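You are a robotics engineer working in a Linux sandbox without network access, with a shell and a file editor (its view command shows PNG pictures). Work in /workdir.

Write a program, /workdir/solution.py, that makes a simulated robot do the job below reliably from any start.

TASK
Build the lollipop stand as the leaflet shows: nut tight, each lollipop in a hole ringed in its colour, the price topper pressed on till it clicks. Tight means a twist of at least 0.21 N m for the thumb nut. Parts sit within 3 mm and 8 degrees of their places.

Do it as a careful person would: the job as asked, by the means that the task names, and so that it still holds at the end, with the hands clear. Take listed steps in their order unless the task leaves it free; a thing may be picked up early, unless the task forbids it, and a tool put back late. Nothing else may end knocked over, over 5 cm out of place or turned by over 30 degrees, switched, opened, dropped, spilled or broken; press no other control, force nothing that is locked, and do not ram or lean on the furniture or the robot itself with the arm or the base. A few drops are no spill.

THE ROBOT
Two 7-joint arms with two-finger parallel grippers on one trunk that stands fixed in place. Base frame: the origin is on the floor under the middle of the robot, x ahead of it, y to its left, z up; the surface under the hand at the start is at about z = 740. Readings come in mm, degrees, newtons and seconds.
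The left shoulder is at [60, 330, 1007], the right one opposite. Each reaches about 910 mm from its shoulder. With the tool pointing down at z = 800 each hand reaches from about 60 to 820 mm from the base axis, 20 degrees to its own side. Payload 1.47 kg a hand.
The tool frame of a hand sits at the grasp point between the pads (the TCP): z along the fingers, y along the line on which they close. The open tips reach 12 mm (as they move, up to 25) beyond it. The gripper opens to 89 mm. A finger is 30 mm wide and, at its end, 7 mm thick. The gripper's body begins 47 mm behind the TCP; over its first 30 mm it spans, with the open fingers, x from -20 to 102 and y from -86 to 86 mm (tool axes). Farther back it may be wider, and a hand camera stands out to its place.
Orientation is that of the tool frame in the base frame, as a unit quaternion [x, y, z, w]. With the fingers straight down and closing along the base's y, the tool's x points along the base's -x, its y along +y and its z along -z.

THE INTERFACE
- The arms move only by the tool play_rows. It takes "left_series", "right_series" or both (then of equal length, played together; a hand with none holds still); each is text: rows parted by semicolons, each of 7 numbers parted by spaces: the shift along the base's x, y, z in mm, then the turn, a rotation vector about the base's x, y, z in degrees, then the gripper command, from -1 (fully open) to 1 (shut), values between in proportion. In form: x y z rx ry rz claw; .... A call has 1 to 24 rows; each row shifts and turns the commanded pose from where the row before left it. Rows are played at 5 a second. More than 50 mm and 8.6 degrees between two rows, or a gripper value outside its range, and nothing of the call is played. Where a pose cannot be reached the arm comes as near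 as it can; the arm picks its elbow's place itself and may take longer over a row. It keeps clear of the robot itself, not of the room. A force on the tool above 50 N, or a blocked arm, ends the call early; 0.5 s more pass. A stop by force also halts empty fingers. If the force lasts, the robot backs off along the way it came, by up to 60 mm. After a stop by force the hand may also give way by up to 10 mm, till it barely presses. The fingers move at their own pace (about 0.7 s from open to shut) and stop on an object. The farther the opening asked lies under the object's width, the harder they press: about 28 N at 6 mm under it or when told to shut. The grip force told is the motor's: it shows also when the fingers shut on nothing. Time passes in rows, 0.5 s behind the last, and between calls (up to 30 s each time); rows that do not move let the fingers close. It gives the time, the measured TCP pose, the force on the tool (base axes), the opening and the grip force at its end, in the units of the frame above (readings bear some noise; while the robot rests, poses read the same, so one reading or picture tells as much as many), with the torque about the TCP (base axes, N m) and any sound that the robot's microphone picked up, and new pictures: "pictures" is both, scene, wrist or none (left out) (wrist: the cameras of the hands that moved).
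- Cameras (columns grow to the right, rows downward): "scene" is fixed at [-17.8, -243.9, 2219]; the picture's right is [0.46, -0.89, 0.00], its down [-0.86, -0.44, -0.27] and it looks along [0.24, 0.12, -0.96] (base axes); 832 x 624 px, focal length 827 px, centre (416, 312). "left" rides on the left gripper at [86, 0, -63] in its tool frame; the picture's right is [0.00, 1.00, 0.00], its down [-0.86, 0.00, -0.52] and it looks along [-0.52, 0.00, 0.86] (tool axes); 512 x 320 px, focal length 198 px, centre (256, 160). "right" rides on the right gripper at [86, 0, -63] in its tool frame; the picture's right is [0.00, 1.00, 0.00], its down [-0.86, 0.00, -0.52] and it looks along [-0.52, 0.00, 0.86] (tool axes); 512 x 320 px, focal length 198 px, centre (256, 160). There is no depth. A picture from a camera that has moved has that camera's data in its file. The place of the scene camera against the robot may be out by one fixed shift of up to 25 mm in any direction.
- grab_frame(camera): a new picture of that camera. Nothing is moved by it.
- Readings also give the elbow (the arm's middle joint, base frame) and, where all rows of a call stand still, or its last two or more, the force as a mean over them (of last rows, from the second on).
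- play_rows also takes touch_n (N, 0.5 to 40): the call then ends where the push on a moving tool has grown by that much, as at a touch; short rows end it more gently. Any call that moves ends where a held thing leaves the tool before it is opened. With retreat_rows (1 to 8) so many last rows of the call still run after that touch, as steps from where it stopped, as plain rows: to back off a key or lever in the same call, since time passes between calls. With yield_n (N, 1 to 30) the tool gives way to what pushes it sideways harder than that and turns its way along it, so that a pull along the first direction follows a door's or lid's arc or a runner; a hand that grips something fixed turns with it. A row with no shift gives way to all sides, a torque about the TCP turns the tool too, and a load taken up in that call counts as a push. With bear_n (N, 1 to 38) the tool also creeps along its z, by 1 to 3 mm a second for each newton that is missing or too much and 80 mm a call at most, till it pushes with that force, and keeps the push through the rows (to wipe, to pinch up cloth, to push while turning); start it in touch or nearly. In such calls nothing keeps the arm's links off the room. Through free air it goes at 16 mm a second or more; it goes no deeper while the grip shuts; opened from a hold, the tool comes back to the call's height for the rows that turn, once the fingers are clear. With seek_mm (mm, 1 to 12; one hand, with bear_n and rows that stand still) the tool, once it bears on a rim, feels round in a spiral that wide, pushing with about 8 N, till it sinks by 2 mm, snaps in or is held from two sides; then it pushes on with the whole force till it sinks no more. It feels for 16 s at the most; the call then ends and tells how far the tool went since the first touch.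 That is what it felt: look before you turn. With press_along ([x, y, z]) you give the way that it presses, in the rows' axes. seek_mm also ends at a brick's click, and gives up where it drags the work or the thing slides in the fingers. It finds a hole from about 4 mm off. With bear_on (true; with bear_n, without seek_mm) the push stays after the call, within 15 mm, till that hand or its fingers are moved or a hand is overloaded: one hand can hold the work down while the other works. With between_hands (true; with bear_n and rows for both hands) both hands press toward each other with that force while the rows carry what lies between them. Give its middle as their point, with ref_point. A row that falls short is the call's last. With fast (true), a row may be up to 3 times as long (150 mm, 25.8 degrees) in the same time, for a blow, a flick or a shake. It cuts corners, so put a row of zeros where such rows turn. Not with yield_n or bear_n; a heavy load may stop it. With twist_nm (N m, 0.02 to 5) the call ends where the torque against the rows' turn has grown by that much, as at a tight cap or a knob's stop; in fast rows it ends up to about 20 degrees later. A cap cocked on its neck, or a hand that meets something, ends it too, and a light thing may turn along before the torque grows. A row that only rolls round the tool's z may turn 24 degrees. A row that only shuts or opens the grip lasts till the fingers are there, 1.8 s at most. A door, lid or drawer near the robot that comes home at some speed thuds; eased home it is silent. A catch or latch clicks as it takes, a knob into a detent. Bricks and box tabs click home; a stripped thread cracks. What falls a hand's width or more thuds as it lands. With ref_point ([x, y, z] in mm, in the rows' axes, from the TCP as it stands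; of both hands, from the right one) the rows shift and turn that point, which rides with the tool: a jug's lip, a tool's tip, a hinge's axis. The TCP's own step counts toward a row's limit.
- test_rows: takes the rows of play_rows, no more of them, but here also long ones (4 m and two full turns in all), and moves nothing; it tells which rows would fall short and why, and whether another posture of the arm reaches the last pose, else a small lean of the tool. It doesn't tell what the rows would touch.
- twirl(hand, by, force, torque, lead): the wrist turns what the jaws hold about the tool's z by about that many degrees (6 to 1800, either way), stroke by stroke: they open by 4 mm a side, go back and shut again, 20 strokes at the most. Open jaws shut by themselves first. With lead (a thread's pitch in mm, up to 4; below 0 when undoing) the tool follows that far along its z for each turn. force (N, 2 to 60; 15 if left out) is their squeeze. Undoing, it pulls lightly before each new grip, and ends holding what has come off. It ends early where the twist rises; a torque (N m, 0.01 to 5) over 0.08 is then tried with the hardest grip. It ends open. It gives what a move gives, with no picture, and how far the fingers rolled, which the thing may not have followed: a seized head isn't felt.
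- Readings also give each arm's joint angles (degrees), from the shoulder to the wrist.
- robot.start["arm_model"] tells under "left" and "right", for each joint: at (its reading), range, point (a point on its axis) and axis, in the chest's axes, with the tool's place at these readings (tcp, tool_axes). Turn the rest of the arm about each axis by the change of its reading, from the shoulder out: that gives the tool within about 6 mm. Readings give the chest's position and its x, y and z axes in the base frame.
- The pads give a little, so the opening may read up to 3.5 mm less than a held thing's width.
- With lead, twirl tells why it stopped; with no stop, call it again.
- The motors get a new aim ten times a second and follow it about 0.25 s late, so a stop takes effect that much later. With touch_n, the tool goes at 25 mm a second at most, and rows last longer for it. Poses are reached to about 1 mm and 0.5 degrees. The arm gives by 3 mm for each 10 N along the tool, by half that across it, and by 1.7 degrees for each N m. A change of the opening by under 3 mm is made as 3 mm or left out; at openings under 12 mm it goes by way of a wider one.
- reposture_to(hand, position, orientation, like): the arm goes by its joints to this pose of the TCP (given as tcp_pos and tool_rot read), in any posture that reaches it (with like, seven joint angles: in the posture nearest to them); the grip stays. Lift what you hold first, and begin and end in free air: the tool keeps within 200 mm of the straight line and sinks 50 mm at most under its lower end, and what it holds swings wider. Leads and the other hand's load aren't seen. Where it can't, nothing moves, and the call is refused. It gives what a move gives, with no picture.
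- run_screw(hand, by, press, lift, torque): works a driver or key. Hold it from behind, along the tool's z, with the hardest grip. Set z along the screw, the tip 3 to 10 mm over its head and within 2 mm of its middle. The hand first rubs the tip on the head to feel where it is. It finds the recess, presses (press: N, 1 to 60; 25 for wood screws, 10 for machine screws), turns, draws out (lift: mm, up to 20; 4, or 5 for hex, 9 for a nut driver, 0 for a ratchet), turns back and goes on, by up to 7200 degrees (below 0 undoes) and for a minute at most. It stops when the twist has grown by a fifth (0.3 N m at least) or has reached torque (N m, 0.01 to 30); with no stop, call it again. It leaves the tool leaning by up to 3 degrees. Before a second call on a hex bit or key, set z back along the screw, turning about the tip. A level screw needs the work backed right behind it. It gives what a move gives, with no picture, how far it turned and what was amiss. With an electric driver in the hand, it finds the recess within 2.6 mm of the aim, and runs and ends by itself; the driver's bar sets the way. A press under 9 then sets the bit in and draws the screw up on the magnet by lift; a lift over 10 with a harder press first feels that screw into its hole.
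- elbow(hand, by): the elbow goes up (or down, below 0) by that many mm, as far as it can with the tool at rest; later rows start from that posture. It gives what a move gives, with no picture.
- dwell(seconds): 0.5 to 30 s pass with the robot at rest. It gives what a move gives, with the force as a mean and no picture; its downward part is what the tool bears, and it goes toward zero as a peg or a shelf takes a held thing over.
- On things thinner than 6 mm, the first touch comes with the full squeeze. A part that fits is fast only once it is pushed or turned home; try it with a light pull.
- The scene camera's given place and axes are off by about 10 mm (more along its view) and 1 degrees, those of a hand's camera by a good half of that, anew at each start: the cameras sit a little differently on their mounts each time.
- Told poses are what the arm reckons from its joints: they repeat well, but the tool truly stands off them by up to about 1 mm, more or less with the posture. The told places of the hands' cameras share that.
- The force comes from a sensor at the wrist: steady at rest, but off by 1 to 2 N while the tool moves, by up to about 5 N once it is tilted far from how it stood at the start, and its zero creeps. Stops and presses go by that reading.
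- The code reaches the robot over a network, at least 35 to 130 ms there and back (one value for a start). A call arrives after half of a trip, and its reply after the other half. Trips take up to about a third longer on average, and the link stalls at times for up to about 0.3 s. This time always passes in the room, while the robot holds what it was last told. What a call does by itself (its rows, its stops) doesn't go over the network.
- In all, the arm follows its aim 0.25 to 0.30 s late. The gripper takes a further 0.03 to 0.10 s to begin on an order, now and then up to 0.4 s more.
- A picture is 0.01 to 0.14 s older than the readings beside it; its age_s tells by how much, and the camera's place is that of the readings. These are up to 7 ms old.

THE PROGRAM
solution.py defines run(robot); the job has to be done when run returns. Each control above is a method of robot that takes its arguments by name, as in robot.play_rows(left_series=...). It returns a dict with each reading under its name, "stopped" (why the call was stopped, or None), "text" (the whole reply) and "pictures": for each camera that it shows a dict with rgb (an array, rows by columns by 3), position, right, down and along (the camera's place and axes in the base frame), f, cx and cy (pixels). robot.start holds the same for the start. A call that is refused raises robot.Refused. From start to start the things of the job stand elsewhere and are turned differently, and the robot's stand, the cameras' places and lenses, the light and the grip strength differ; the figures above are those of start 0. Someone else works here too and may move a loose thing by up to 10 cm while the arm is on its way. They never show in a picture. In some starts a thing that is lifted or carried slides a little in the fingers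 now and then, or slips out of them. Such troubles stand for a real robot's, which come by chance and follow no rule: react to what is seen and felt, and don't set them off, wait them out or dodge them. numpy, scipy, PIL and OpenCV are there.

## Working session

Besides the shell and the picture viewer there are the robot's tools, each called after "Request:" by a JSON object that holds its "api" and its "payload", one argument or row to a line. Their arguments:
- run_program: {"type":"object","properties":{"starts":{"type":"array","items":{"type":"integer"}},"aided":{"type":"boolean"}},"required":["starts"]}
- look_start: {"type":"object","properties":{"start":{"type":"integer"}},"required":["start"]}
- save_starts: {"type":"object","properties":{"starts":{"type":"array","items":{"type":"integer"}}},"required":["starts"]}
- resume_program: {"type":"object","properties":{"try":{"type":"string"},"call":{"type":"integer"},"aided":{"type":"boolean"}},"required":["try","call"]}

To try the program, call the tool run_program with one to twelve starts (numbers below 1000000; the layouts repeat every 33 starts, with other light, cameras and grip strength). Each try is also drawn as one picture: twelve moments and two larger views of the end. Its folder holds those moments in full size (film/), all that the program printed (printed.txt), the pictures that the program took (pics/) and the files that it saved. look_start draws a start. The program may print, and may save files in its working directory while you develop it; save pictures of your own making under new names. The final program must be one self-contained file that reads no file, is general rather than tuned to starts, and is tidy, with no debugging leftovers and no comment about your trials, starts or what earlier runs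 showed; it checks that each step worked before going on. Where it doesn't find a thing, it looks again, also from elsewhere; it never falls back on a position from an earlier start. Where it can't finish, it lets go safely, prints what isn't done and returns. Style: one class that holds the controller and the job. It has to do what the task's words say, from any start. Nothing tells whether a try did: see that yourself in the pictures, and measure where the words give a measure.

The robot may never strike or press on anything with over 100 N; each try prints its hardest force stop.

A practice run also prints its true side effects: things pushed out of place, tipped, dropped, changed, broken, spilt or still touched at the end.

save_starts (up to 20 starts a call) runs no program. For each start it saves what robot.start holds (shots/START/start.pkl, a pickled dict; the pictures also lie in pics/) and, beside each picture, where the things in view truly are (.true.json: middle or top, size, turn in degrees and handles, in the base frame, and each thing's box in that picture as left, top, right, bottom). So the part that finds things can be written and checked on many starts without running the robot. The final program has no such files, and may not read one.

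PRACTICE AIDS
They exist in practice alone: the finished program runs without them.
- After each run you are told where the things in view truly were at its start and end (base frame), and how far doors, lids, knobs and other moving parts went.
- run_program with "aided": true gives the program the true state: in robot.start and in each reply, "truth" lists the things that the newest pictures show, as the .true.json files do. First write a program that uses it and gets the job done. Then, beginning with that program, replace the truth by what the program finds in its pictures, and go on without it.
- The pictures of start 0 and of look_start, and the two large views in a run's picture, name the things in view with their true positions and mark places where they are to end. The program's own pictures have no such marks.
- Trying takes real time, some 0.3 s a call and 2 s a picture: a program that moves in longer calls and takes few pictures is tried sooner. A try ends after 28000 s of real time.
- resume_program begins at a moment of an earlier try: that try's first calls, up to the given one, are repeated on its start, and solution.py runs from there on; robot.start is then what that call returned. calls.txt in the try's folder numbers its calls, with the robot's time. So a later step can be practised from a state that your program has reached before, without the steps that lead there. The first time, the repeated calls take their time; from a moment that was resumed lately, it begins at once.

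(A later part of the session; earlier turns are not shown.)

Request:
{"api": "run_program", "payload": {
  "starts": [57,58,59,60,61,62,63,64,65,40,51,55]
}}

```text
start 57: the program ran to its end; ended at 1283 s after 643 calls; force stops 0; side effects: none; picture: runs/028_start57/film.png
truly, at the start (base frame, mm): stand foot middle [553.0, 66.0, 828.0], turned 2.0 degrees; large tier middle [579.0, 293.0, 761.0], turned 0.0 degrees; small tier middle [393.0, 452.0, 759.0], turned -99.0 degrees; spacer middle [437.0, 189.0, 751.0], turned 52.0 degrees; spacer middle [573.0, 452.0, 751.0], turned -154.0 degrees; collar middle [358.0, 216.0, 744.0], turned 3.0 degrees; red lollipop middle [369.0, -427.0, 748.0], turned -103.0 degrees; red lollipop middle [683.0, -139.0, 748.0], turned -85.0 degrees; red lollipop middle [365.0, -263.0, 748.0], turned 140.0 degrees; red lollipop middle [747.0, -169.0, 748.0], turned 56.0 degrees; green lollipop middle [429.0, -67.0, 748.0], turned 4.0 degrees; green lollipop middle [328.0, -130.0, 748.0], turned 58.0 degrees; green lollipop middle [426.0, -202.0, 748.0], turned -116.0 degrees; green lollipop middle [671.0, -313.0, 767.0], turned 96.0 degrees; yellow lollipop middle [284.0, -39.0, 748.0], turned 163.0 degrees; yellow lollipop middle [578.0, -78.0, 748.0], turned 170.0 degrees
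truly, at the end (base frame, mm): large tier middle [553.0, 67.0, 799.0], turned -1.0 degrees; small tier middle [553.0, 67.0, 861.0], turned -95.0 degrees; collar middle [553.0, 67.0, 884.0], turned -74.0 degrees; red lollipop middle [630.0, 66.0, 829.0], turned 97.0 degrees; red lollipop middle [553.0, 144.0, 829.0], turned 162.0 degrees; red lollipop middle [472.0, 65.0, 829.0], turned -105.0 degrees; red lollipop middle [553.0, -10.0, 829.0], turned 1.0 degrees; green lollipop middle [607.0, 8.0, 829.0], turned 43.0 degrees; green lollipop middle [609.0, 125.0, 829.0], turned 138.0 degrees; green lollipop middle [500.0, 123.0, 829.0], turned -129.0 degrees; green lollipop middle [498.0, 14.0, 829.0], turned -44.0 degrees; yellow lollipop middle [582.0, 95.0, 893.0], turned 62.0 degrees; yellow lollipop middle [520.0, 42.0, 893.0], turned 29.0 degrees; yellow lollipop middle [525.0, 102.0, 893.0], turned -30.0 degrees; yellow lollipop middle [581.0, 36.0, 893.0], turned -18.0 degrees; thumb nut middle [553.0, 67.0, 896.0], turned 166.0 degrees
The stand is built.
calls 643 t 1283.0 cpu 71 stack 8 planted 12 tight True

start 58: the program ran to its end; ended at 1330 s after 738 calls; force stops 0; side effects: none; picture: runs/028_start58/film.png
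truly, at the start (base frame, mm): stand foot middle [508.0, 79.0, 828.0], turned -153.0 degrees; large tier middle [677.0, 674.0, 761.0], turned -84.0 degrees; small tier middle [461.0, 503.0, 759.0], turned 172.0 degrees; spacer middle [401.0, 404.0, 751.0], turned -171.0 degrees; spacer middle [647.0, 390.0, 751.0], turned 99.0 degrees; collar middle [397.0, 222.0, 744.0], turned 0.0 degrees; red lollipop middle [347.0, 52.0, 748.0], turned 176.0 degrees; red lollipop middle [439.0, -135.0, 748.0], turned -87.0 degrees; red lollipop middle [686.0, 134.0, 755.0], turned 22.0 degrees; red lollipop middle [363.0, -95.0, 748.0], turned -56.0 degrees; green lollipop middle [347.0, -184.0, 748.0], turned 39.0 degrees; green lollipop middle [315.0, -32.0, 748.0], turned -136.0 degrees; green lollipop middle [644.0, -154.0, 748.0], turned -122.0 degrees; green lollipop middle [638.0, -83.0, 748.0], turned -150.0 degrees; yellow lollipop middle [380.0, -357.0, 748.0], turned -63.0 degrees; yellow lollipop middle [291.0, -130.0, 748.0], turned -179.0 degrees
truly, at the end (base frame, mm): stand foot middle [508.0, 79.0, 828.0], turned -153.0 degrees; large tier middle [508.0, 79.0, 799.0], turned -64.0 degrees; small tier middle [508.0, 79.0, 861.0], turned -157.0 degrees; collar middle [508.0, 78.0, 884.0], turned -4.0 degrees; red lollipop middle [475.0, 149.0, 829.0], turned -143.0 degrees; red lollipop middle [577.0, 112.0, 829.0], turned 119.0 degrees; red lollipop middle [438.0, 46.0, 829.0], turned -135.0 degrees; red lollipop middle [541.0, 10.0, 829.0], turned 29.0 degrees; green lollipop middle [435.0, 104.0, 829.0], turned -32.0 degrees; green lollipop middle [534.0, 152.0, 829.0], turned 166.0 degrees; green lollipop middle [580.0, 53.0, 829.0], turned 75.0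 degrees; green lollipop middle [482.0, 7.0, 829.0], turned -15.0 degrees; yellow lollipop middle [521.0, 120.0, 893.0], turned 61.0 degrees; yellow lollipop middle [491.0, 44.0, 893.0], turned 49.0 degrees; yellow lollipop middle [549.0, 66.0, 893.0], turned -28.0 degrees; yellow lollipop middle [470.0, 97.0, 893.0], turned -30.0 degrees
[314 plant] Setback: the red ring is not where it was.
The stand is built.
calls 738 t 1330.2 cpu 85 stack 8 planted 12 tight True

start 59: the program ran to its end; ended at 1735 s after 864 calls; force stops 1, the hardest at 50 N; side effects: none; picture: runs/028_start59/film.png
truly, at the start (base frame, mm): stand foot middle [394.0, 3.0, 828.0], turned 40.0 degrees; large tier middle [552.0, 213.0, 761.0], turned 0.0 degrees; small tier middle [353.0, 456.0, 759.0], turned 118.0 degrees; spacer middle [566.0, 480.0, 751.0], turned 21.0 degrees; spacer middle [364.0, 184.0, 751.0], turned -119.0 degrees; collar middle [614.0, 374.0, 744.0], turned 114.0 degrees; red lollipop middle [437.0, -479.0, 748.0], turned -16.0 degrees; red lollipop middle [714.0, -191.0, 748.0], turned -107.0 degrees; red lollipop middle [599.0, -484.0, 748.0], turned -50.0 degrees; red lollipop middle [370.0, -304.0, 748.0], turned 88.0 degrees; green lollipop middle [327.0, -305.0, 761.0], turned 143.0 degrees; green lollipop middle [489.0, -321.0, 764.0], turned -145.0 degrees; green lollipop middle [325.0, -248.0, 748.0], turned 119.0 degrees; green lollipop middle [588.0, -112.0, 748.0], turned -102.0 degrees; yellow lollipop middle [375.0, -171.0, 748.0], turned 58.0 degrees; yellow lollipop middle [228.0, -276.0, 744.0], turned 103.0 degrees
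truly, at the end (base frame, mm): stand foot middle [393.0, 3.0, 828.0], turned 40.0 degrees; large tier middle [394.0, 3.0, 799.0], turned 39.0 degrees; small tier middle [394.0, 3.0, 861.0], turned 129.0 degrees; collar middle [394.0, 4.0, 884.0], turned 113.0 degrees; red lollipop middle [334.0, -46.0, 829.0], turned -56.0 degrees; red lollipop middle [442.0, -56.0, 829.0], turned 43.0 degrees; red lollipop middle [453.0, 52.0, 829.0], turned 132.0 degrees; red lollipop middle [346.0, 64.0, 829.0], turned -154.0 degrees; green lollipop middle [317.0, 11.0, 829.0], turned 12.0 degrees; green lollipop middle [386.0, -74.0, 829.0], turned 13.0 degrees; green lollipop middle [471.0, -4.0, 829.0], turned 33.0 degrees; green lollipop middle [401.0, 80.0, 829.0], turned 159.0 degrees; yellow lollipop middle [401.0, 45.0, 893.0], turned 76.0 degrees; yellow lollipop middle [388.0, -35.0, 893.0], turned 46.0 degrees; yellow lollipop middle [350.0, 11.0, 893.0], turned 18.0 degrees; yellow lollipop middle [434.0, -4.0, 893.0], turned -29.0 degrees
[150 pick] Setback: the red has slipped out of the right hand.
[371 pick] Setback: the fingers met something on their way to the green.
[397 hand_over] Setback: the green has slipped out of the left hand.
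[528 plant] Setback: the green has slipped out of the right hand.
[647 pick] Setback: the fingers met something on their way to the yellow.
[671 hand_over] Setback: the right hand met something on its way.
[790 hand_over] Setback: the topper does not sit in the right hand as it should.
The stand is built.
calls 864 t 1734.8 cpu 137 stack 8 planted 12 tight True

start 60: the program ran to its end; ended at 1642 s after 907 calls; force stops 0; side effects: none; picture: runs/028_start60/film.png
truly, at the start (base frame, mm): stand foot middle [569.0, 110.0, 828.0], turned -103.0 degrees; large tier middle [499.0, 326.0, 761.0], turned -19.0 degrees; small tier middle [340.0, 579.0, 759.0], turned 28.0 degrees; spacer middle [572.0, 484.0, 751.0], turned -62.0 degrees; spacer middle [680.0, 412.0, 751.0], turned -34.0 degrees; collar middle [425.0, 101.0, 744.0], turned 71.0 degrees; red lollipop middle [536.0, -8.0, 748.0], turned -84.0 degrees; red lollipop middle [688.0, -77.0, 748.0], turned 17.0 degrees; red lollipop middle [361.0, -228.0, 748.0], turned -98.0 degrees; red lollipop middle [340.0, -355.0, 748.0], turned 107.0 degrees; green lollipop middle [263.0, -341.0, 741.0], turned 40.0 degrees; green lollipop middle [668.0, -176.0, 748.0], turned 97.0 degrees; green lollipop middle [624.0, -369.0, 748.0], turned -42.0 degrees; green lollipop middle [633.0, -29.0, 748.0], turned -58.0 degrees; yellow lollipop middle [685.0, -368.0, 748.0], turned -66.0 degrees; yellow lollipop middle [553.0, -405.0, 748.0], turned 179.0 degrees
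truly, at the end (base frame, mm): large tier middle [569.0, 110.0, 799.0], turned -13.0 degrees; small tier middle [569.0, 110.0, 861.0], turned -13.0 degrees; collar middle [569.0, 110.0, 884.0], turned 72.0 degrees; red lollipop middle [584.0, 185.0, 829.0], turned 167.0 degrees; red lollipop middle [553.0, 30.0, 829.0], turned -14.0 degrees; red lollipop middle [645.0, 95.0, 829.0], turned 127.0 degrees; red lollipop middle [492.0, 131.0, 829.0], turned -178.0 degrees; green lollipop middle [504.0, 69.0, 829.0], turned -99.0 degrees; green lollipop middle [529.0, 176.0, 829.0], turned -100.0 degrees; green lollipop middle [633.0, 153.0, 829.0], turned 100.0 degrees; green lollipop middle [610.0, 45.0, 829.0], turned 35.0 degrees; yellow lollipop middle [603.0, 128.0, 893.0], turned -169.0 degrees; yellow lollipop middle [587.0, 75.0, 893.0], turned 150.0 degrees; yellow lollipop middle [538.0, 87.0, 893.0], turned -132.0 degrees; yellow lollipop middle [543.0, 145.0, 893.0], turned 172.0 degrees; thumb nut middle [569.0, 110.0, 896.0], turned 99.0 degrees
[38 pick] Setback: the fingers did not close on the spacer.
[415 lay_down] Setback: the right hand finds no way to where it is needed.
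[480 pick] Setback: the fingers met something on their way to the green.
The stand is built.
calls 907 t 1641.7 cpu 151 stack 8 planted 12 tight True

start 61: the program ran to its end; ended at 1278 s after 679 calls; force stops 0; side effects: none; picture: runs/028_start61/film.png
truly, at the start (base frame, mm): stand foot middle [418.0, 129.0, 828.0], turned 71.0 degrees; large tier middle [546.0, 421.0, 761.0], turned 90.0 degrees; small tier middle [333.0, 396.0, 759.0], turned -38.0 degrees; spacer middle [427.0, 707.0, 751.0], turned 115.0 degrees; spacer middle [517.0, 704.0, 751.0], turned 99.0 degrees; collar middle [443.0, 559.0, 744.0], turned 113.0 degrees; red lollipop middle [476.0, -251.0, 748.0], turned -74.0 degrees; red lollipop middle [631.0, -48.0, 748.0], turned -64.0 degrees; red lollipop middle [626.0, 71.0, 748.0], turned 125.0 degrees; red lollipop middle [255.0, -184.0, 748.0], turned 18.0 degrees; green lollipop middle [362.0, -312.0, 748.0], turned 158.0 degrees; green lollipop middle [557.0, -53.0, 748.0], turned 149.0 degrees; green lollipop middle [558.0, -264.0, 748.0], turned 76.0 degrees; green lollipop middle [652.0, -266.0, 748.0], turned -133.0 degrees; yellow lollipop middle [626.0, -11.0, 748.0], turned 122.0 degrees; yellow lollipop middle [303.0, -262.0, 748.0], turned 84.0 degrees
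truly, at the end (base frame, mm): stand foot middle [419.0, 129.0, 828.0], turned 71.0 degrees; large tier middle [419.0, 129.0, 799.0], turned 71.0 degrees; small tier middle [419.0, 129.0, 861.0], turned -19.0 degrees; collar middle [419.0, 129.0, 884.0], turned 112.0 degrees; red lollipop middle [346.0, 153.0, 829.0], turned -115.0 degrees; red lollipop middle [498.0, 103.0, 829.0], turned 75.0 degrees; red lollipop middle [443.0, 201.0, 829.0], turned 161.0 degrees; red lollipop middle [395.0, 56.0, 829.0], turned -54.0 degrees; green lollipop middle [451.0, 58.0, 829.0], turned 30.0 degrees; green lollipop middle [386.0, 198.0, 829.0], turned -154.0 degrees; green lollipop middle [350.0, 94.0, 829.0], turned -64.0 degrees; green lollipop middle [489.0, 164.0, 829.0], turned 121.0 degrees; yellow lollipop middle [397.0, 166.0, 893.0], turned 88.0 degrees; yellow lollipop middle [454.0, 150.0, 893.0], turned 43.0 degrees; yellow lollipop middle [440.0, 95.0, 893.0], turned 41.0 degrees; yellow lollipop middle [384.0, 112.0, 893.0], turned -28.0 degrees
[374 pick] Setback: the green has slipped out of the left hand.
The stand is built.
calls 679 t 1277.6 cpu 79 stack 8 planted 12 tight True

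start 62: the program ran to its end; ended at 1803 s after 844 calls; force stops 0; side effects: none; picture: runs/028_start62/film.png
truly, at the start (base frame, mm): stand foot middle [521.0, 117.0, 828.0], turned -81.0 degrees; large tier middle [708.0, 526.0, 761.0], turned -173.0 degrees; small tier middle [483.0, 425.0, 759.0], turned 20.0 degrees; spacer middle [566.0, 580.0, 751.0], turned 7.0 degrees; spacer middle [509.0, 271.0, 751.0], turned 171.0 degrees; collar middle [806.0, 314.0, 744.0], turned 105.0 degrees; red lollipop middle [636.0, -289.0, 767.0], turned 2.0 degrees; red lollipop middle [625.0, -418.0, 748.0], turned 89.0 degrees; red lollipop middle [757.0, -389.0, 748.0], turned -125.0 degrees; red lollipop middle [536.0, -62.0, 748.0], turned -140.0 degrees; green lollipop middle [724.0, -431.0, 748.0], turned -47.0 degrees; green lollipop middle [744.0, -93.0, 748.0], turned -14.0 degrees; green lollipop middle [645.0, -50.0, 748.0], turned 2.0 degrees; green lollipop middle [585.0, -259.0, 748.0], turned 72.0 degrees; yellow lollipop middle [748.0, -313.0, 748.0], turned 139.0 degrees; yellow lollipop middle [462.0, -54.0, 748.0], turned 92.0 degrees
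truly, at the end (base frame, mm): stand foot middle [519.0, 115.0, 828.0], turned -78.0 degrees; large tier middle [520.0, 115.0, 799.0], turned -168.0 degrees; small tier middle [520.0, 115.0, 861.0], turned 11.0 degrees; collar middle [520.0, 115.0, 884.0], turned 105.0 degrees; red lollipop middle [501.0, 189.0, 829.0], turned -129.0 degrees; red lollipop middle [445.0, 99.0, 829.0], turned 105.0 degrees; red lollipop middle [536.0, 40.0, 829.0], turned -2.0 degrees; red lollipop middle [595.0, 132.0, 829.0], turned 106.0 degrees; green lollipop middle [477.0, 51.0, 829.0], turned -21.0 degrees; green lollipop middle [562.0, 181.0, 829.0], turned -171.0 degrees; green lollipop middle [455.0, 157.0, 829.0], turned -116.0 degrees; green lollipop middle [585.0, 74.0, 829.0], turned 63.0 degrees; yellow lollipop middle [558.0, 93.0, 893.0], turned -36.0 degrees; yellow lollipop middle [498.0, 83.0, 893.0], turned -29.0 degrees; yellow lollipop middle [483.0, 138.0, 893.0], turned 115.0 degrees; thumb nut middle [519.0, 115.0, 896.0], turned 55.0 degrees
[109 pick] Setback: the fingers did not close on the collar.
[231 plant] Setback: the red has slipped out of the left hand.
[573 pick] Setback: the yellow has slipped out of the left hand.
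[669 plant] Setback: no yellow is to be seen.
[692 plant] Setback: no yellow is to be seen.
[716 plant] Setback: no yellow is to be seen.
[740 plant] Setback: no yellow is to be seen.
[765 plant] Setback: no yellow is to be seen.
[789 plant] Setback: no yellow is to be seen.
[813 plant] Setback: no yellow is to be seen.
[838 plant] Setback: no yellow is to be seen.
Stopping: no yellow is to be seen.
Not done: stand 1 yellow lollipop(s); press the topper on.
calls 844 t 1803.3 cpu 185 stack 7 planted 11 tight True

start 63: the program ran to its end; ended at 1233 s after 664 calls; force stops 0; side effects: none; picture: runs/028_start63/film.png
truly, at the start (base frame, mm): stand foot middle [455.0, 46.0, 828.0], turned -95.0 degrees; large tier middle [471.0, 295.0, 761.0], turned 2.0 degrees; small tier middle [468.0, 566.0, 759.0], turned 171.0 degrees; spacer middle [745.0, 410.0, 751.0], turned 15.0 degrees; spacer middle [569.0, 503.0, 751.0], turned 64.0 degrees; collar middle [479.0, -63.0, 744.0], turned -6.0 degrees; red lollipop middle [494.0, -465.0, 748.0], turned 121.0 degrees; red lollipop middle [465.0, -422.0, 748.0], turned -68.0 degrees; red lollipop middle [680.0, -157.0, 748.0], turned -63.0 degrees; red lollipop middle [353.0, -245.0, 748.0], turned -152.0 degrees; green lollipop middle [575.0, -132.0, 748.0], turned 63.0 degrees; green lollipop middle [355.0, -173.0, 748.0], turned 34.0 degrees; green lollipop middle [479.0, -99.0, 748.0], turned 70.0 degrees; green lollipop middle [650.0, -215.0, 748.0], turned -72.0 degrees; yellow lollipop middle [309.0, 6.0, 748.0], turned -118.0 degrees; yellow lollipop middle [691.0, -326.0, 748.0], turned 24.0 degrees
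truly, at the end (base frame, mm): stand foot middle [455.0, 46.0, 828.0], turned -95.0 degrees; large tier middle [456.0, 46.0, 799.0], turned -5.0 degrees; small tier middle [456.0, 46.0, 861.0], turned 175.0 degrees; collar middle [456.0, 46.0, 884.0], turned 5.0 degrees; red lollipop middle [451.0, -36.0, 829.0], turned -62.0 degrees; red lollipop middle [534.0, 39.0, 829.0], turned 174.0 degrees; red lollipop middle [379.0, 55.0, 829.0], turned -75.0 degrees; red lollipop middle [466.0, 129.0, 829.0], turned 164.0 degrees; green lollipop middle [507.0, -15.0, 829.0], turned 33.0 degrees; green lollipop middle [402.0, 110.0, 829.0], turned -153.0 degrees; green lollipop middle [514.0, 100.0, 829.0], turned 112.0 degrees; green lollipop middle [396.0, -3.0, 829.0], turned -45.0 degrees; yellow lollipop middle [486.0, 76.0, 893.0], turned 34.0 degrees; yellow lollipop middle [427.0, 76.0, 893.0], turned 104.0 degrees; yellow lollipop middle [485.0, 16.0, 893.0], turned -171.0 degrees; thumb nut middle [455.0, 46.0, 896.0], turned 134.0 degrees
The stand is built.
calls 664 t 1233.5 cpu 73 stack 8 planted 12 tight True

start 64: the program ran to its end; ended at 1436 s after 825 calls; force stops 0; side effects: none; picture: runs/028_start64/film.png
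truly, at the start (base frame, mm): stand foot middle [530.0, 203.0, 828.0], turned -180.0 degrees; large tier middle [553.0, 421.0, 761.0], turned 95.0 degrees; small tier middle [348.0, 520.0, 759.0], turned -174.0 degrees; spacer middle [610.0, 690.0, 751.0], turned 71.0 degrees; spacer middle [394.0, 636.0, 751.0], turned 2.0 degrees; collar middle [321.0, 252.0, 744.0], turned 154.0 degrees; red lollipop middle [355.0, -49.0, 748.0], turned 28.0 degrees; red lollipop middle [662.0, -287.0, 748.0], turned -154.0 degrees; red lollipop middle [248.0, -234.0, 748.0], turned 142.0 degrees; red lollipop middle [282.0, -286.0, 748.0], turned 67.0 degrees; green lollipop middle [580.0, -132.0, 748.0], turned -86.0 degrees; green lollipop middle [234.0, 138.0, 745.0], turned 107.0 degrees; green lollipop middle [496.0, 90.0, 748.0], turned -50.0 degrees; green lollipop middle [571.0, 15.0, 748.0], turned 129.0 degrees; yellow lollipop middle [368.0, 108.0, 748.0], turned -112.0 degrees; yellow lollipop middle [300.0, 46.0, 748.0], turned -114.0 degrees
truly, at the end (base frame, mm): large tier middle [530.0, 203.0, 799.0], turned 89.0 degrees; small tier middle [530.0, 203.0, 861.0], turned 179.0 degrees; collar middle [530.0, 204.0, 884.0], turned 154.0 degrees; red lollipop middle [529.0, 126.0, 829.0], turned -15.0 degrees; red lollipop middle [607.0, 201.0, 829.0], turned 90.0 degrees; red lollipop middle [532.0, 279.0, 829.0], turned -1.0 degrees; red lollipop middle [453.0, 204.0, 829.0], turned -104.0 degrees; green lollipop middle [475.0, 146.0, 829.0], turned -126.0 degrees; green lollipop middle [477.0, 263.0, 829.0], turned -153.0 degrees; green lollipop middle [587.0, 148.0, 829.0], turned 44.0 degrees; green lollipop middle [585.0, 256.0, 829.0], turned 134.0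 degrees; yellow lollipop middle [562.0, 175.0, 893.0], turned 135.0 degrees; yellow lollipop middle [556.0, 233.0, 893.0], turned 141.0 degrees; yellow lollipop middle [498.0, 231.0, 893.0], turned 134.0 degrees; yellow lollipop middle [497.0, 176.0, 893.0], turned 29.0 degrees; thumb nut middle [530.0, 203.0, 896.0], turned -6.0 degrees
[327 pick] Setback: the left hand finds no way to where it is needed.
[357 hand_over] Setback: reposture_to was refused (it found no way there; nothing moved).
The stand is built.
calls 824 t 1436.4 cpu 94 stack 8 planted 12 tight True

start 65: the program ran to its end; ended at 1306 s after 686 calls; force stops 0; side effects: none; picture: runs/028_start65/film.png
truly, at the start (base frame, mm): stand foot middle [598.0, 192.0, 828.0], turned 86.0 degrees; large tier middle [650.0, 502.0, 761.0], turned -170.0 degrees; small tier middle [447.0, 713.0, 759.0], turned 151.0 degrees; spacer middle [491.0, 343.0, 751.0], turned 60.0 degrees; spacer middle [470.0, 247.0, 751.0], turned -172.0 degrees; collar middle [407.0, 373.0, 744.0], turned -84.0 degrees; red lollipop middle [457.0, -78.0, 748.0], turned -144.0 degrees; red lollipop middle [490.0, -275.0, 748.0], turned 63.0 degrees; red lollipop middle [793.0, -100.0, 748.0], turned -66.0 degrees; red lollipop middle [619.0, -137.0, 768.0], turned -163.0 degrees; green lollipop middle [416.0, 77.0, 748.0], turned -176.0 degrees; green lollipop middle [772.0, -162.0, 748.0], turned 62.0 degrees; green lollipop middle [710.0, -292.0, 748.0], turned 16.0 degrees; green lollipop middle [536.0, 51.0, 748.0], turned -127.0 degrees; yellow lollipop middle [370.0, 65.0, 748.0], turned -97.0 degrees; yellow lollipop middle [715.0, -245.0, 748.0], turned 91.0 degrees
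truly, at the end (base frame, mm): large tier middle [598.0, 193.0, 799.0], turned 174.0 degrees; small tier middle [598.0, 193.0, 860.0], turned 174.0 degrees; collar middle [598.0, 193.0, 884.0], turned -89.0 degrees; red lollipop middle [675.0, 182.0, 829.0], turned 94.0 degrees; red lollipop middle [603.0, 269.0, 829.0], turned -179.0 degrees; red lollipop middle [515.0, 198.0, 829.0], turned 102.0 degrees; red lollipop middle [591.0, 116.0, 829.0], turned 7.0 degrees; green lollipop middle [548.0, 255.0, 829.0], turned -146.0 degrees; green lollipop middle [651.0, 128.0, 829.0], turned 37.0 degrees; green lollipop middle [659.0, 240.0, 829.0], turned 140.0 degrees; green lollipop middle [538.0, 144.0, 829.0], turned -29.0 degrees; yellow lollipop middle [626.0, 164.0, 893.0], turned -16.0 degrees; yellow lollipop middle [630.0, 222.0, 893.0], turned 30.0 degrees; yellow lollipop middle [567.0, 171.0, 893.0], turned -159.0 degrees; yellow lollipop middle [573.0, 229.0, 893.0], turned 1.0 degrees; thumb nut middle [598.0, 193.0, 896.0], turned -36.0 degrees
[463 plant] Setback: the yellow has slipped out of the left hand.
The stand is built.
calls 686 t 1306.4 cpu 70 stack 8 planted 12 tight True

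start 40: the program ran to its end; ended at 1372 s after 929 calls; force stops 0; side effects: none; picture: runs/028_start40/film.png
truly, at the start (base frame, mm): stand foot middle [495.0, 8.0, 828.0], turned 56.0 degrees; large tier middle [770.0, 426.0, 761.0], turned 39.0 degrees; small tier middle [351.0, 261.0, 759.0], turned 79.0 degrees; spacer middle [498.0, 277.0, 751.0], turned -151.0 degrees; spacer middle [337.0, 496.0, 751.0], turned 107.0 degrees; collar middle [360.0, 98.0, 744.0], turned -15.0 degrees; red lollipop middle [294.0, -238.0, 748.0], turned -117.0 degrees; red lollipop middle [535.0, -246.0, 748.0], turned 162.0 degrees; red lollipop middle [536.0, -276.0, 748.0], turned 145.0 degrees; red lollipop middle [697.0, -322.0, 748.0], turned -51.0 degrees; green lollipop middle [309.0, -485.0, 748.0], turned -27.0 degrees; green lollipop middle [317.0, -2.0, 748.0], turned 149.0 degrees; green lollipop middle [433.0, -270.0, 748.0], turned -61.0 degrees; green lollipop middle [338.0, -61.0, 748.0], turned 18.0 degrees; yellow lollipop middle [300.0, -414.0, 748.0], turned -70.0 degrees; yellow lollipop middle [284.0, -325.0, 748.0], turned -14.0 degrees
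truly, at the end (base frame, mm): stand foot middle [495.0, 8.0, 828.0], turned 56.0 degrees; large tier middle [495.0, 8.0, 799.0], turned 56.0 degrees; small tier middle [495.0, 8.0, 861.0], turned 56.0 degrees; collar middle [494.0, 8.0, 884.0], turned -14.0 degrees; red lollipop middle [558.0, -36.0, 829.0], turned 63.0 degrees; red lollipop middle [426.0, 54.0, 829.0], turned -163.0 degrees; red lollipop middle [451.0, -56.0, 829.0], turned -38.0 degrees; red lollipop middle [537.0, 72.0, 829.0], turned 158.0 degrees; green lollipop middle [419.0, -6.0, 829.0], turned 48.0 degrees; green lollipop middle [576.0, 20.0, 829.0], turned 106.0 degrees; green lollipop middle [508.0, -68.0, 829.0], turned 14.0 degrees; green lollipop middle [480.0, 85.0, 829.0], turned -170.0 degrees; yellow lollipop middle [501.0, -30.0, 893.0], turned -8.0 degrees; yellow lollipop middle [534.0, 19.0, 893.0], turned 27.0 degrees; yellow lollipop middle [456.0, 4.0, 893.0], turned -65.0 degrees; yellow lollipop middle [483.0, 51.0, 893.0], turned 79.0 degrees
[676 pick] Setback: the left hand finds no way to where it is needed.
[794 pick] Setback: the left hand finds no way to where it is needed.
The stand is built.
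calls 929 t 1372.2 cpu 112 stack 8 planted 12 tight True

start 51: the program ran to its end; ended at 1448 s after 754 calls; force stops 0; side effects: none; picture: runs/028_start51/film.png
truly, at the start (base frame, mm): stand foot middle [546.0, 236.0, 828.0], turned 66.0 degrees; large tier middle [540.0, 435.0, 761.0], turned -90.0 degrees; small tier middle [354.0, 351.0, 759.0], turned -126.0 degrees; spacer middle [365.0, 687.0, 751.0], turned 154.0 degrees; spacer middle [766.0, 414.0, 751.0], turned 170.0 degrees; collar middle [403.0, 107.0, 744.0], turned -120.0 degrees; red lollipop middle [316.0, -202.0, 748.0], turned 17.0 degrees; red lollipop middle [614.0, -56.0, 748.0], turned -32.0 degrees; red lollipop middle [412.0, -100.0, 748.0], turned 66.0 degrees; red lollipop middle [639.0, 75.0, 748.0], turned 0.0 degrees; green lollipop middle [374.0, -56.0, 748.0], turned 76.0 degrees; green lollipop middle [515.0, 28.0, 748.0], turned 101.0 degrees; green lollipop middle [703.0, -279.0, 748.0], turned 47.0 degrees; green lollipop middle [543.0, -62.0, 756.0], turned -41.0 degrees; yellow lollipop middle [553.0, -246.0, 759.0], turned 67.0 degrees; yellow lollipop middle [291.0, -101.0, 748.0], turned -154.0 degrees
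truly, at the end (base frame, mm): large tier middle [546.0, 236.0, 799.0], turned -114.0 degrees; small tier middle [546.0, 235.0, 861.0], turned -114.0 degrees; collar middle [545.0, 235.0, 884.0], turned -120.0 degrees; red lollipop middle [617.0, 206.0, 829.0], turned 60.0 degrees; red lollipop middle [574.0, 308.0, 829.0], turned 146.0 degrees; red lollipop middle [472.0, 269.0, 829.0], turned 49.0 degrees; red lollipop middle [515.0, 165.0, 829.0], turned -30.0 degrees; green lollipop middle [517.0, 307.0, 829.0], turned -157.0 degrees; green lollipop middle [618.0, 263.0, 829.0], turned 119.0 degrees; green lollipop middle [575.0, 161.0, 829.0], turned 20.0 degrees; green lollipop middle [474.0, 208.0, 829.0], turned 18.0 degrees; yellow lollipop middle [587.0, 253.0, 893.0], turned 29.0 degrees; yellow lollipop middle [508.0, 223.0, 893.0], turned -15.0 degrees; yellow lollipop middle [562.0, 200.0, 893.0], turned -17.0 degrees; yellow lollipop middle [529.0, 275.0, 893.0], turned 74.0 degrees; thumb nut middle [546.0, 235.0, 896.0], turned 60.0 degrees
[349 plant] Setback: no hand can bring the red to the stand.
The stand is built.
calls 754 t 1447.6 cpu 110 stack 8 planted 12 tight True

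start 55: the program ran to its end; ended at 1666 s after 843 calls; force stops 0; side effects: none; picture: runs/028_start55/film.png
truly, at the start (base frame, mm): stand foot middle [504.0, 84.0, 828.0], turned 144.0 degrees; large tier middle [550.0, 312.0, 761.0], turned 173.0 degrees; small tier middle [334.0, 404.0, 759.0], turned -11.0 degrees; spacer middle [378.0, 570.0, 751.0], turned 24.0 degrees; spacer middle [462.0, 499.0, 751.0], turned 170.0 degrees; collar middle [354.0, 187.0, 744.0], turned -26.0 degrees; red lollipop middle [509.0, -44.0, 748.0], turned 65.0 degrees; red lollipop middle [348.0, -261.0, 748.0], turned 123.0 degrees; red lollipop middle [431.0, -267.0, 748.0], turned 101.0 degrees; red lollipop middle [248.0, -416.0, 748.0], turned 175.0 degrees; green lollipop middle [345.0, -182.0, 748.0], turned -165.0 degrees; green lollipop middle [446.0, -42.0, 748.0], turned -36.0 degrees; green lollipop middle [613.0, -138.0, 748.0], turned -59.0 degrees; green lollipop middle [657.0, -409.0, 748.0], turned -39.0 degrees; yellow lollipop middle [431.0, -434.0, 748.0], turned -115.0 degrees; yellow lollipop middle [265.0, -218.0, 748.0], turned -160.0 degrees
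truly, at the end (base frame, mm): stand foot middle [504.0, 85.0, 828.0], turned 144.0 degrees; large tier middle [504.0, 84.0, 799.0], turned 143.0 degrees; small tier middle [504.0, 84.0, 861.0], turned -36.0 degrees; collar middle [504.0, 84.0, 884.0], turned -22.0 degrees; red lollipop middle [456.0, 21.0, 829.0], turned -79.0 degrees; red lollipop middle [572.0, 37.0, 829.0], turned 44.0 degrees; red lollipop middle [441.0, 130.0, 829.0], turned -106.0 degrees; red lollipop middle [550.0, 146.0, 829.0], turned 126.0 degrees; green lollipop middle [428.0, 73.0, 829.0], turned -158.0 degrees; green lollipop middle [490.0, 160.0, 829.0], turned -180.0 degrees; green lollipop middle [580.0, 96.0, 829.0], turned 72.0 degrees; green lollipop middle [515.0, 8.0, 829.0], turned 1.0 degrees; yellow lollipop middle [543.0, 88.0, 893.0], turned -9.0 degrees; yellow lollipop middle [495.0, 127.0, 893.0], turned 88.0 degrees; yellow lollipop middle [508.0, 43.0, 893.0], turned 29.0 degrees; yellow lollipop middle [465.0, 80.0, 893.0], turned -25.0 degrees
[108 pick] Setback: the small tier has slipped out of the left hand.
[277 hand_over] Setback: reposture_to was refused (it found no way there; nothing moved).
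[281 lay_down] Setback: the red has slipped out of the left hand.
[367 pick] Setback: the red has slipped out of the right hand.
[438 plant] Setback: the green has slipped out of the right hand.
[715 pick] Setback: the yellow has slipped out of the right hand.
The stand is built.
calls 842 t 1665.7 cpu 133 stack 8 planted 12 tight True
```

```bash
cd /workdir; ./lg 028_start62 555 600 | grep -v -E '^ (block|leaf|peg|foot)' | cut -c1-170 | head -50
```

```text
 555 1132.3 r3 [pic] r [489.3,127.3,973.6] g24.8 F[0.8,-0.4,1.1] 
 => aim_stick hole [484.7 139.5 858. ] tip [ 2.5 0.9 96.4] head [ 0.9 -0.1 14. ] cpu0.1
 556 1133.3 r2 r [483.3,139.5,967.2] g24.8 F[0.5,-0.5,0.9] 
 557 1134.3 r2 r [483.2,139.5,961.7] g24.8 F[0.5,-0.2,1.3] 
 558 1135.3 r2 r [484.2,139.1,961.7] g24.8 F[0.7,-0.3,1.0] 
 559 1136.3 r2 r [482.6,138.6,961.4] g24.8 F[0.5,-0.5,1.0] 
 560 1139.1 r11 touch_n=3 r [483.4,138.7,942.0] g24.8 F[0.5,-0.1,1.7] T
 561 1140.5 r1 r [483.4,138.7,942.0] g38.0 F[0.3,-0.6,1.2] 
 562 1141.9 r4 [pic] r [483.6,138.3,986.8] g38.0 F[0.7,-0.5,1.2] 
# plant yellow @562
## pick yellow[ 459.2 -189.8 752.5] az-52 el-7 s0.74 grasp(left [ 485.1 -223.6 766.5] lean[0. 0. 0.] yaw128 o26 w4.0 c0.3) @562
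 564 1147.8 r17 r [310.7,-557.6,1039.0] g38.0 F[0.5,-0.2,1.1] 
 567 1153.2 r21 [pic] l [484.5,-222.6,842.1] g44.0 F[-0.3,-0.2,0.0] 
 568 1154.2 r1 l [484.3,-222.6,841.8] g26.0 F[0.0,-0.2,0.3] 
 569 1155.9 r1 l [485.1,-223.0,799.8] g26.0 F[-0.3,-0.2,0.3] 
 570 1158.7 r7 touch_n=5 l [485.0,-223.8,766.7] g26.0 F[-0.1,-0.1,0.3] 
 571 1159.9 r1 l [485.1,-223.8,766.6] g4.0 F[-0.1,-0.1,0.2] 
 572 1160.9 r2 l [485.0,-224.0,779.4] g4.0 F[-0.1,-0.2,0.1] 
 573 1162.0 r3 l [483.7,-223.4,841.1] g0.0 F[0.0,-0.1,-0.2] stopped in row 3 (left hand): the held thing left the tool; the commanded pose is now the measured one
!! SETBACK the yellow has slipped out of the left hand
# free_hands @573
 574 1163.0 r1 l [483.7,-223.5,840.9] g14.8 F[-0.2,0.0,0.2] 
 575 1163.8 r1 l [484.1,-223.2,850.0] g14.8 F[0.0,0.0,0.3] 
 576 1165.7 r1 r [309.8,-558.4,1039.1] g50.0 F[0.7,-0.5,1.2] 
 578 1170.3 r19 l [310.5,559.8,1039.8] g14.8 F[-0.1,-0.1,0.3] 
# survey @578
 579 1173.5 r13 [pic] l [469.9,99.1,1009.6] g88.8 F[-0.3,0.1,0.4] r [469.3,-498.4,1008.9] g88.8 F[0.6,0.1,1.1] 
 580 1175.4 r6 [pic] l [470.2,289.7,1010.5] g88.8 F[-0.3,0.0,0.5] r [469.3,-308.2,1009.4] g88.8 F[0.2,-0.5,1.2] 
 581 1177.3 r6 [pic] l [470.4,480.3,1010.5] g88.8 F[-0.4,0.0,0.5] r [469.3,-118.6,1009.2] g88.8 F[0.3,-0.2,1.4] 
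 582 1181.3 r17 [pic] l [569.7,560.3,1010.4] g88.8 F[0.0,-0.2,0.2] r [568.6,-38.7,1008.9] g88.8 F[0.8,-0.1,0.9] 
 583 1183.4 r6 [pic] l [569.3,368.9,1010.3] g88.8 F[0.3,-0.1,0.2] r [568.6,-228.9,1008.9] g88.8 F[0.6,-0.2,0.7] 
 584 1185.4 r6 [pic] l [569.2,179.2,1010.7] g88.8 F[0.1,-0.1,0.2] r [568.4,-418.9,1009.5] g88.8 F[0.5,-0.4,1.1] 
 585 1192.7 r11 [pic] l [339.2,519.8,1010.8] g88.8 F[0.0,-0.1,0.3] r [338.4,-78.7,1008.8] g88.8 F[0.4,-0.2,0.9] 
 586 1194.3 r5 [pic] l [339.5,339.8,1010.0] g88.8 F[0.0,0.0,0.3] r [337.8,-258.9,1009.1] g88.8 F[0.4,0.1,0.6] 
 587 1196.0 r5 [pic] l [339.5,159.1,1010.0] g88.8 F[0.1,0.0,0.3] r [338.6,-438.8,1009.3] g88.8 F[0.5,-0.2,0.9] 
 588 1199.2 r11 [pic] l [449.9,59.3,1010.5] g88.8 F[-0.2,0.1,0.6] r [448.8,-539.0,1009.0] g88.8 F[0.4,0.1,1.4] 
 589 1201.0 r5 [pic] l [449.2,240.1,1009.9] g88.8 F[0.0,0.1,0.5] r [448.6,-358.3,1008.7] g88.8 F[0.2,0.1,1.3] 
 590 1203.6 r5 [pic] l [449.6,419.9,1010.7] g88.8 F[-0.1,0.0,0.3] r [449.0,-178.9,1009.1] g88.8 F[0.4,0.3,1.5] 
 591 1209.9 r9 [pic] l [379.1,108.8,1010.1] g88.8 F[0.0,0.2,0.4] r [378.8,-489.1,1008.8] g88.8 F[0.2,0.1,1.1] 
 592 1212.6 r6 [pic] l [378.6,329.0,1010.4] g88.8 F[0.0,0.0,0.2] r [378.6,-269.7,1009.3] g88.8 F[0.6,0.1,1.2] 
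 593 1214.6 r6 [pic] l [379.3,550.0,1009.7] g88.8 F[-0.1,0.1,0.3] r [378.3,-48.8,1009.5] g88.8 F[0.1,-0.1,1.2] 
 594 1217.4 r7 [pic] l [599.3,458.9,1010.5] g88.8 F[0.0,0.0,0.5] r [597.9,-138.2,1009.4] g88.8 F[0.6,-0.1,1.0] 
 595 1219.1 r5 [pic] l [599.2,288.4,1010.7] g88.8 F[-0.1,0.0,0.4] r [597.7,-309.5,1008.7] g88.8 F[0.5,-0.1,1.6] 
 596 1220.9 r5 [pic] l [599.6,119.2,1010.8] g88.8 F[0.0,0.1,0.4] r [597.7,-478.8,1009.4] g88.8 F[0.3,-0.2,1.2] 
 => survey missing ['yellow'] planted 9 
 topper[ 656.6 -196.4 752.2] az61 el-5 s0.68 st1.00
 yellow[ 484.3 -218.6 752.5] az-52 el-7 s0.77 st0.38
 yellow[ 769.3 -285.8 752.5] az-130 el-7 s0.67 st0.39 cpu12.1
# plant yellow @596
## pick yellow[ 484.3 -218.6 752.5] az-52 el-7 s0.77 grasp(right [ 510.2 -252.5 766.5] lean[0. 0. 0.] yaw128 o26 w4.0 c0.3) @596
```

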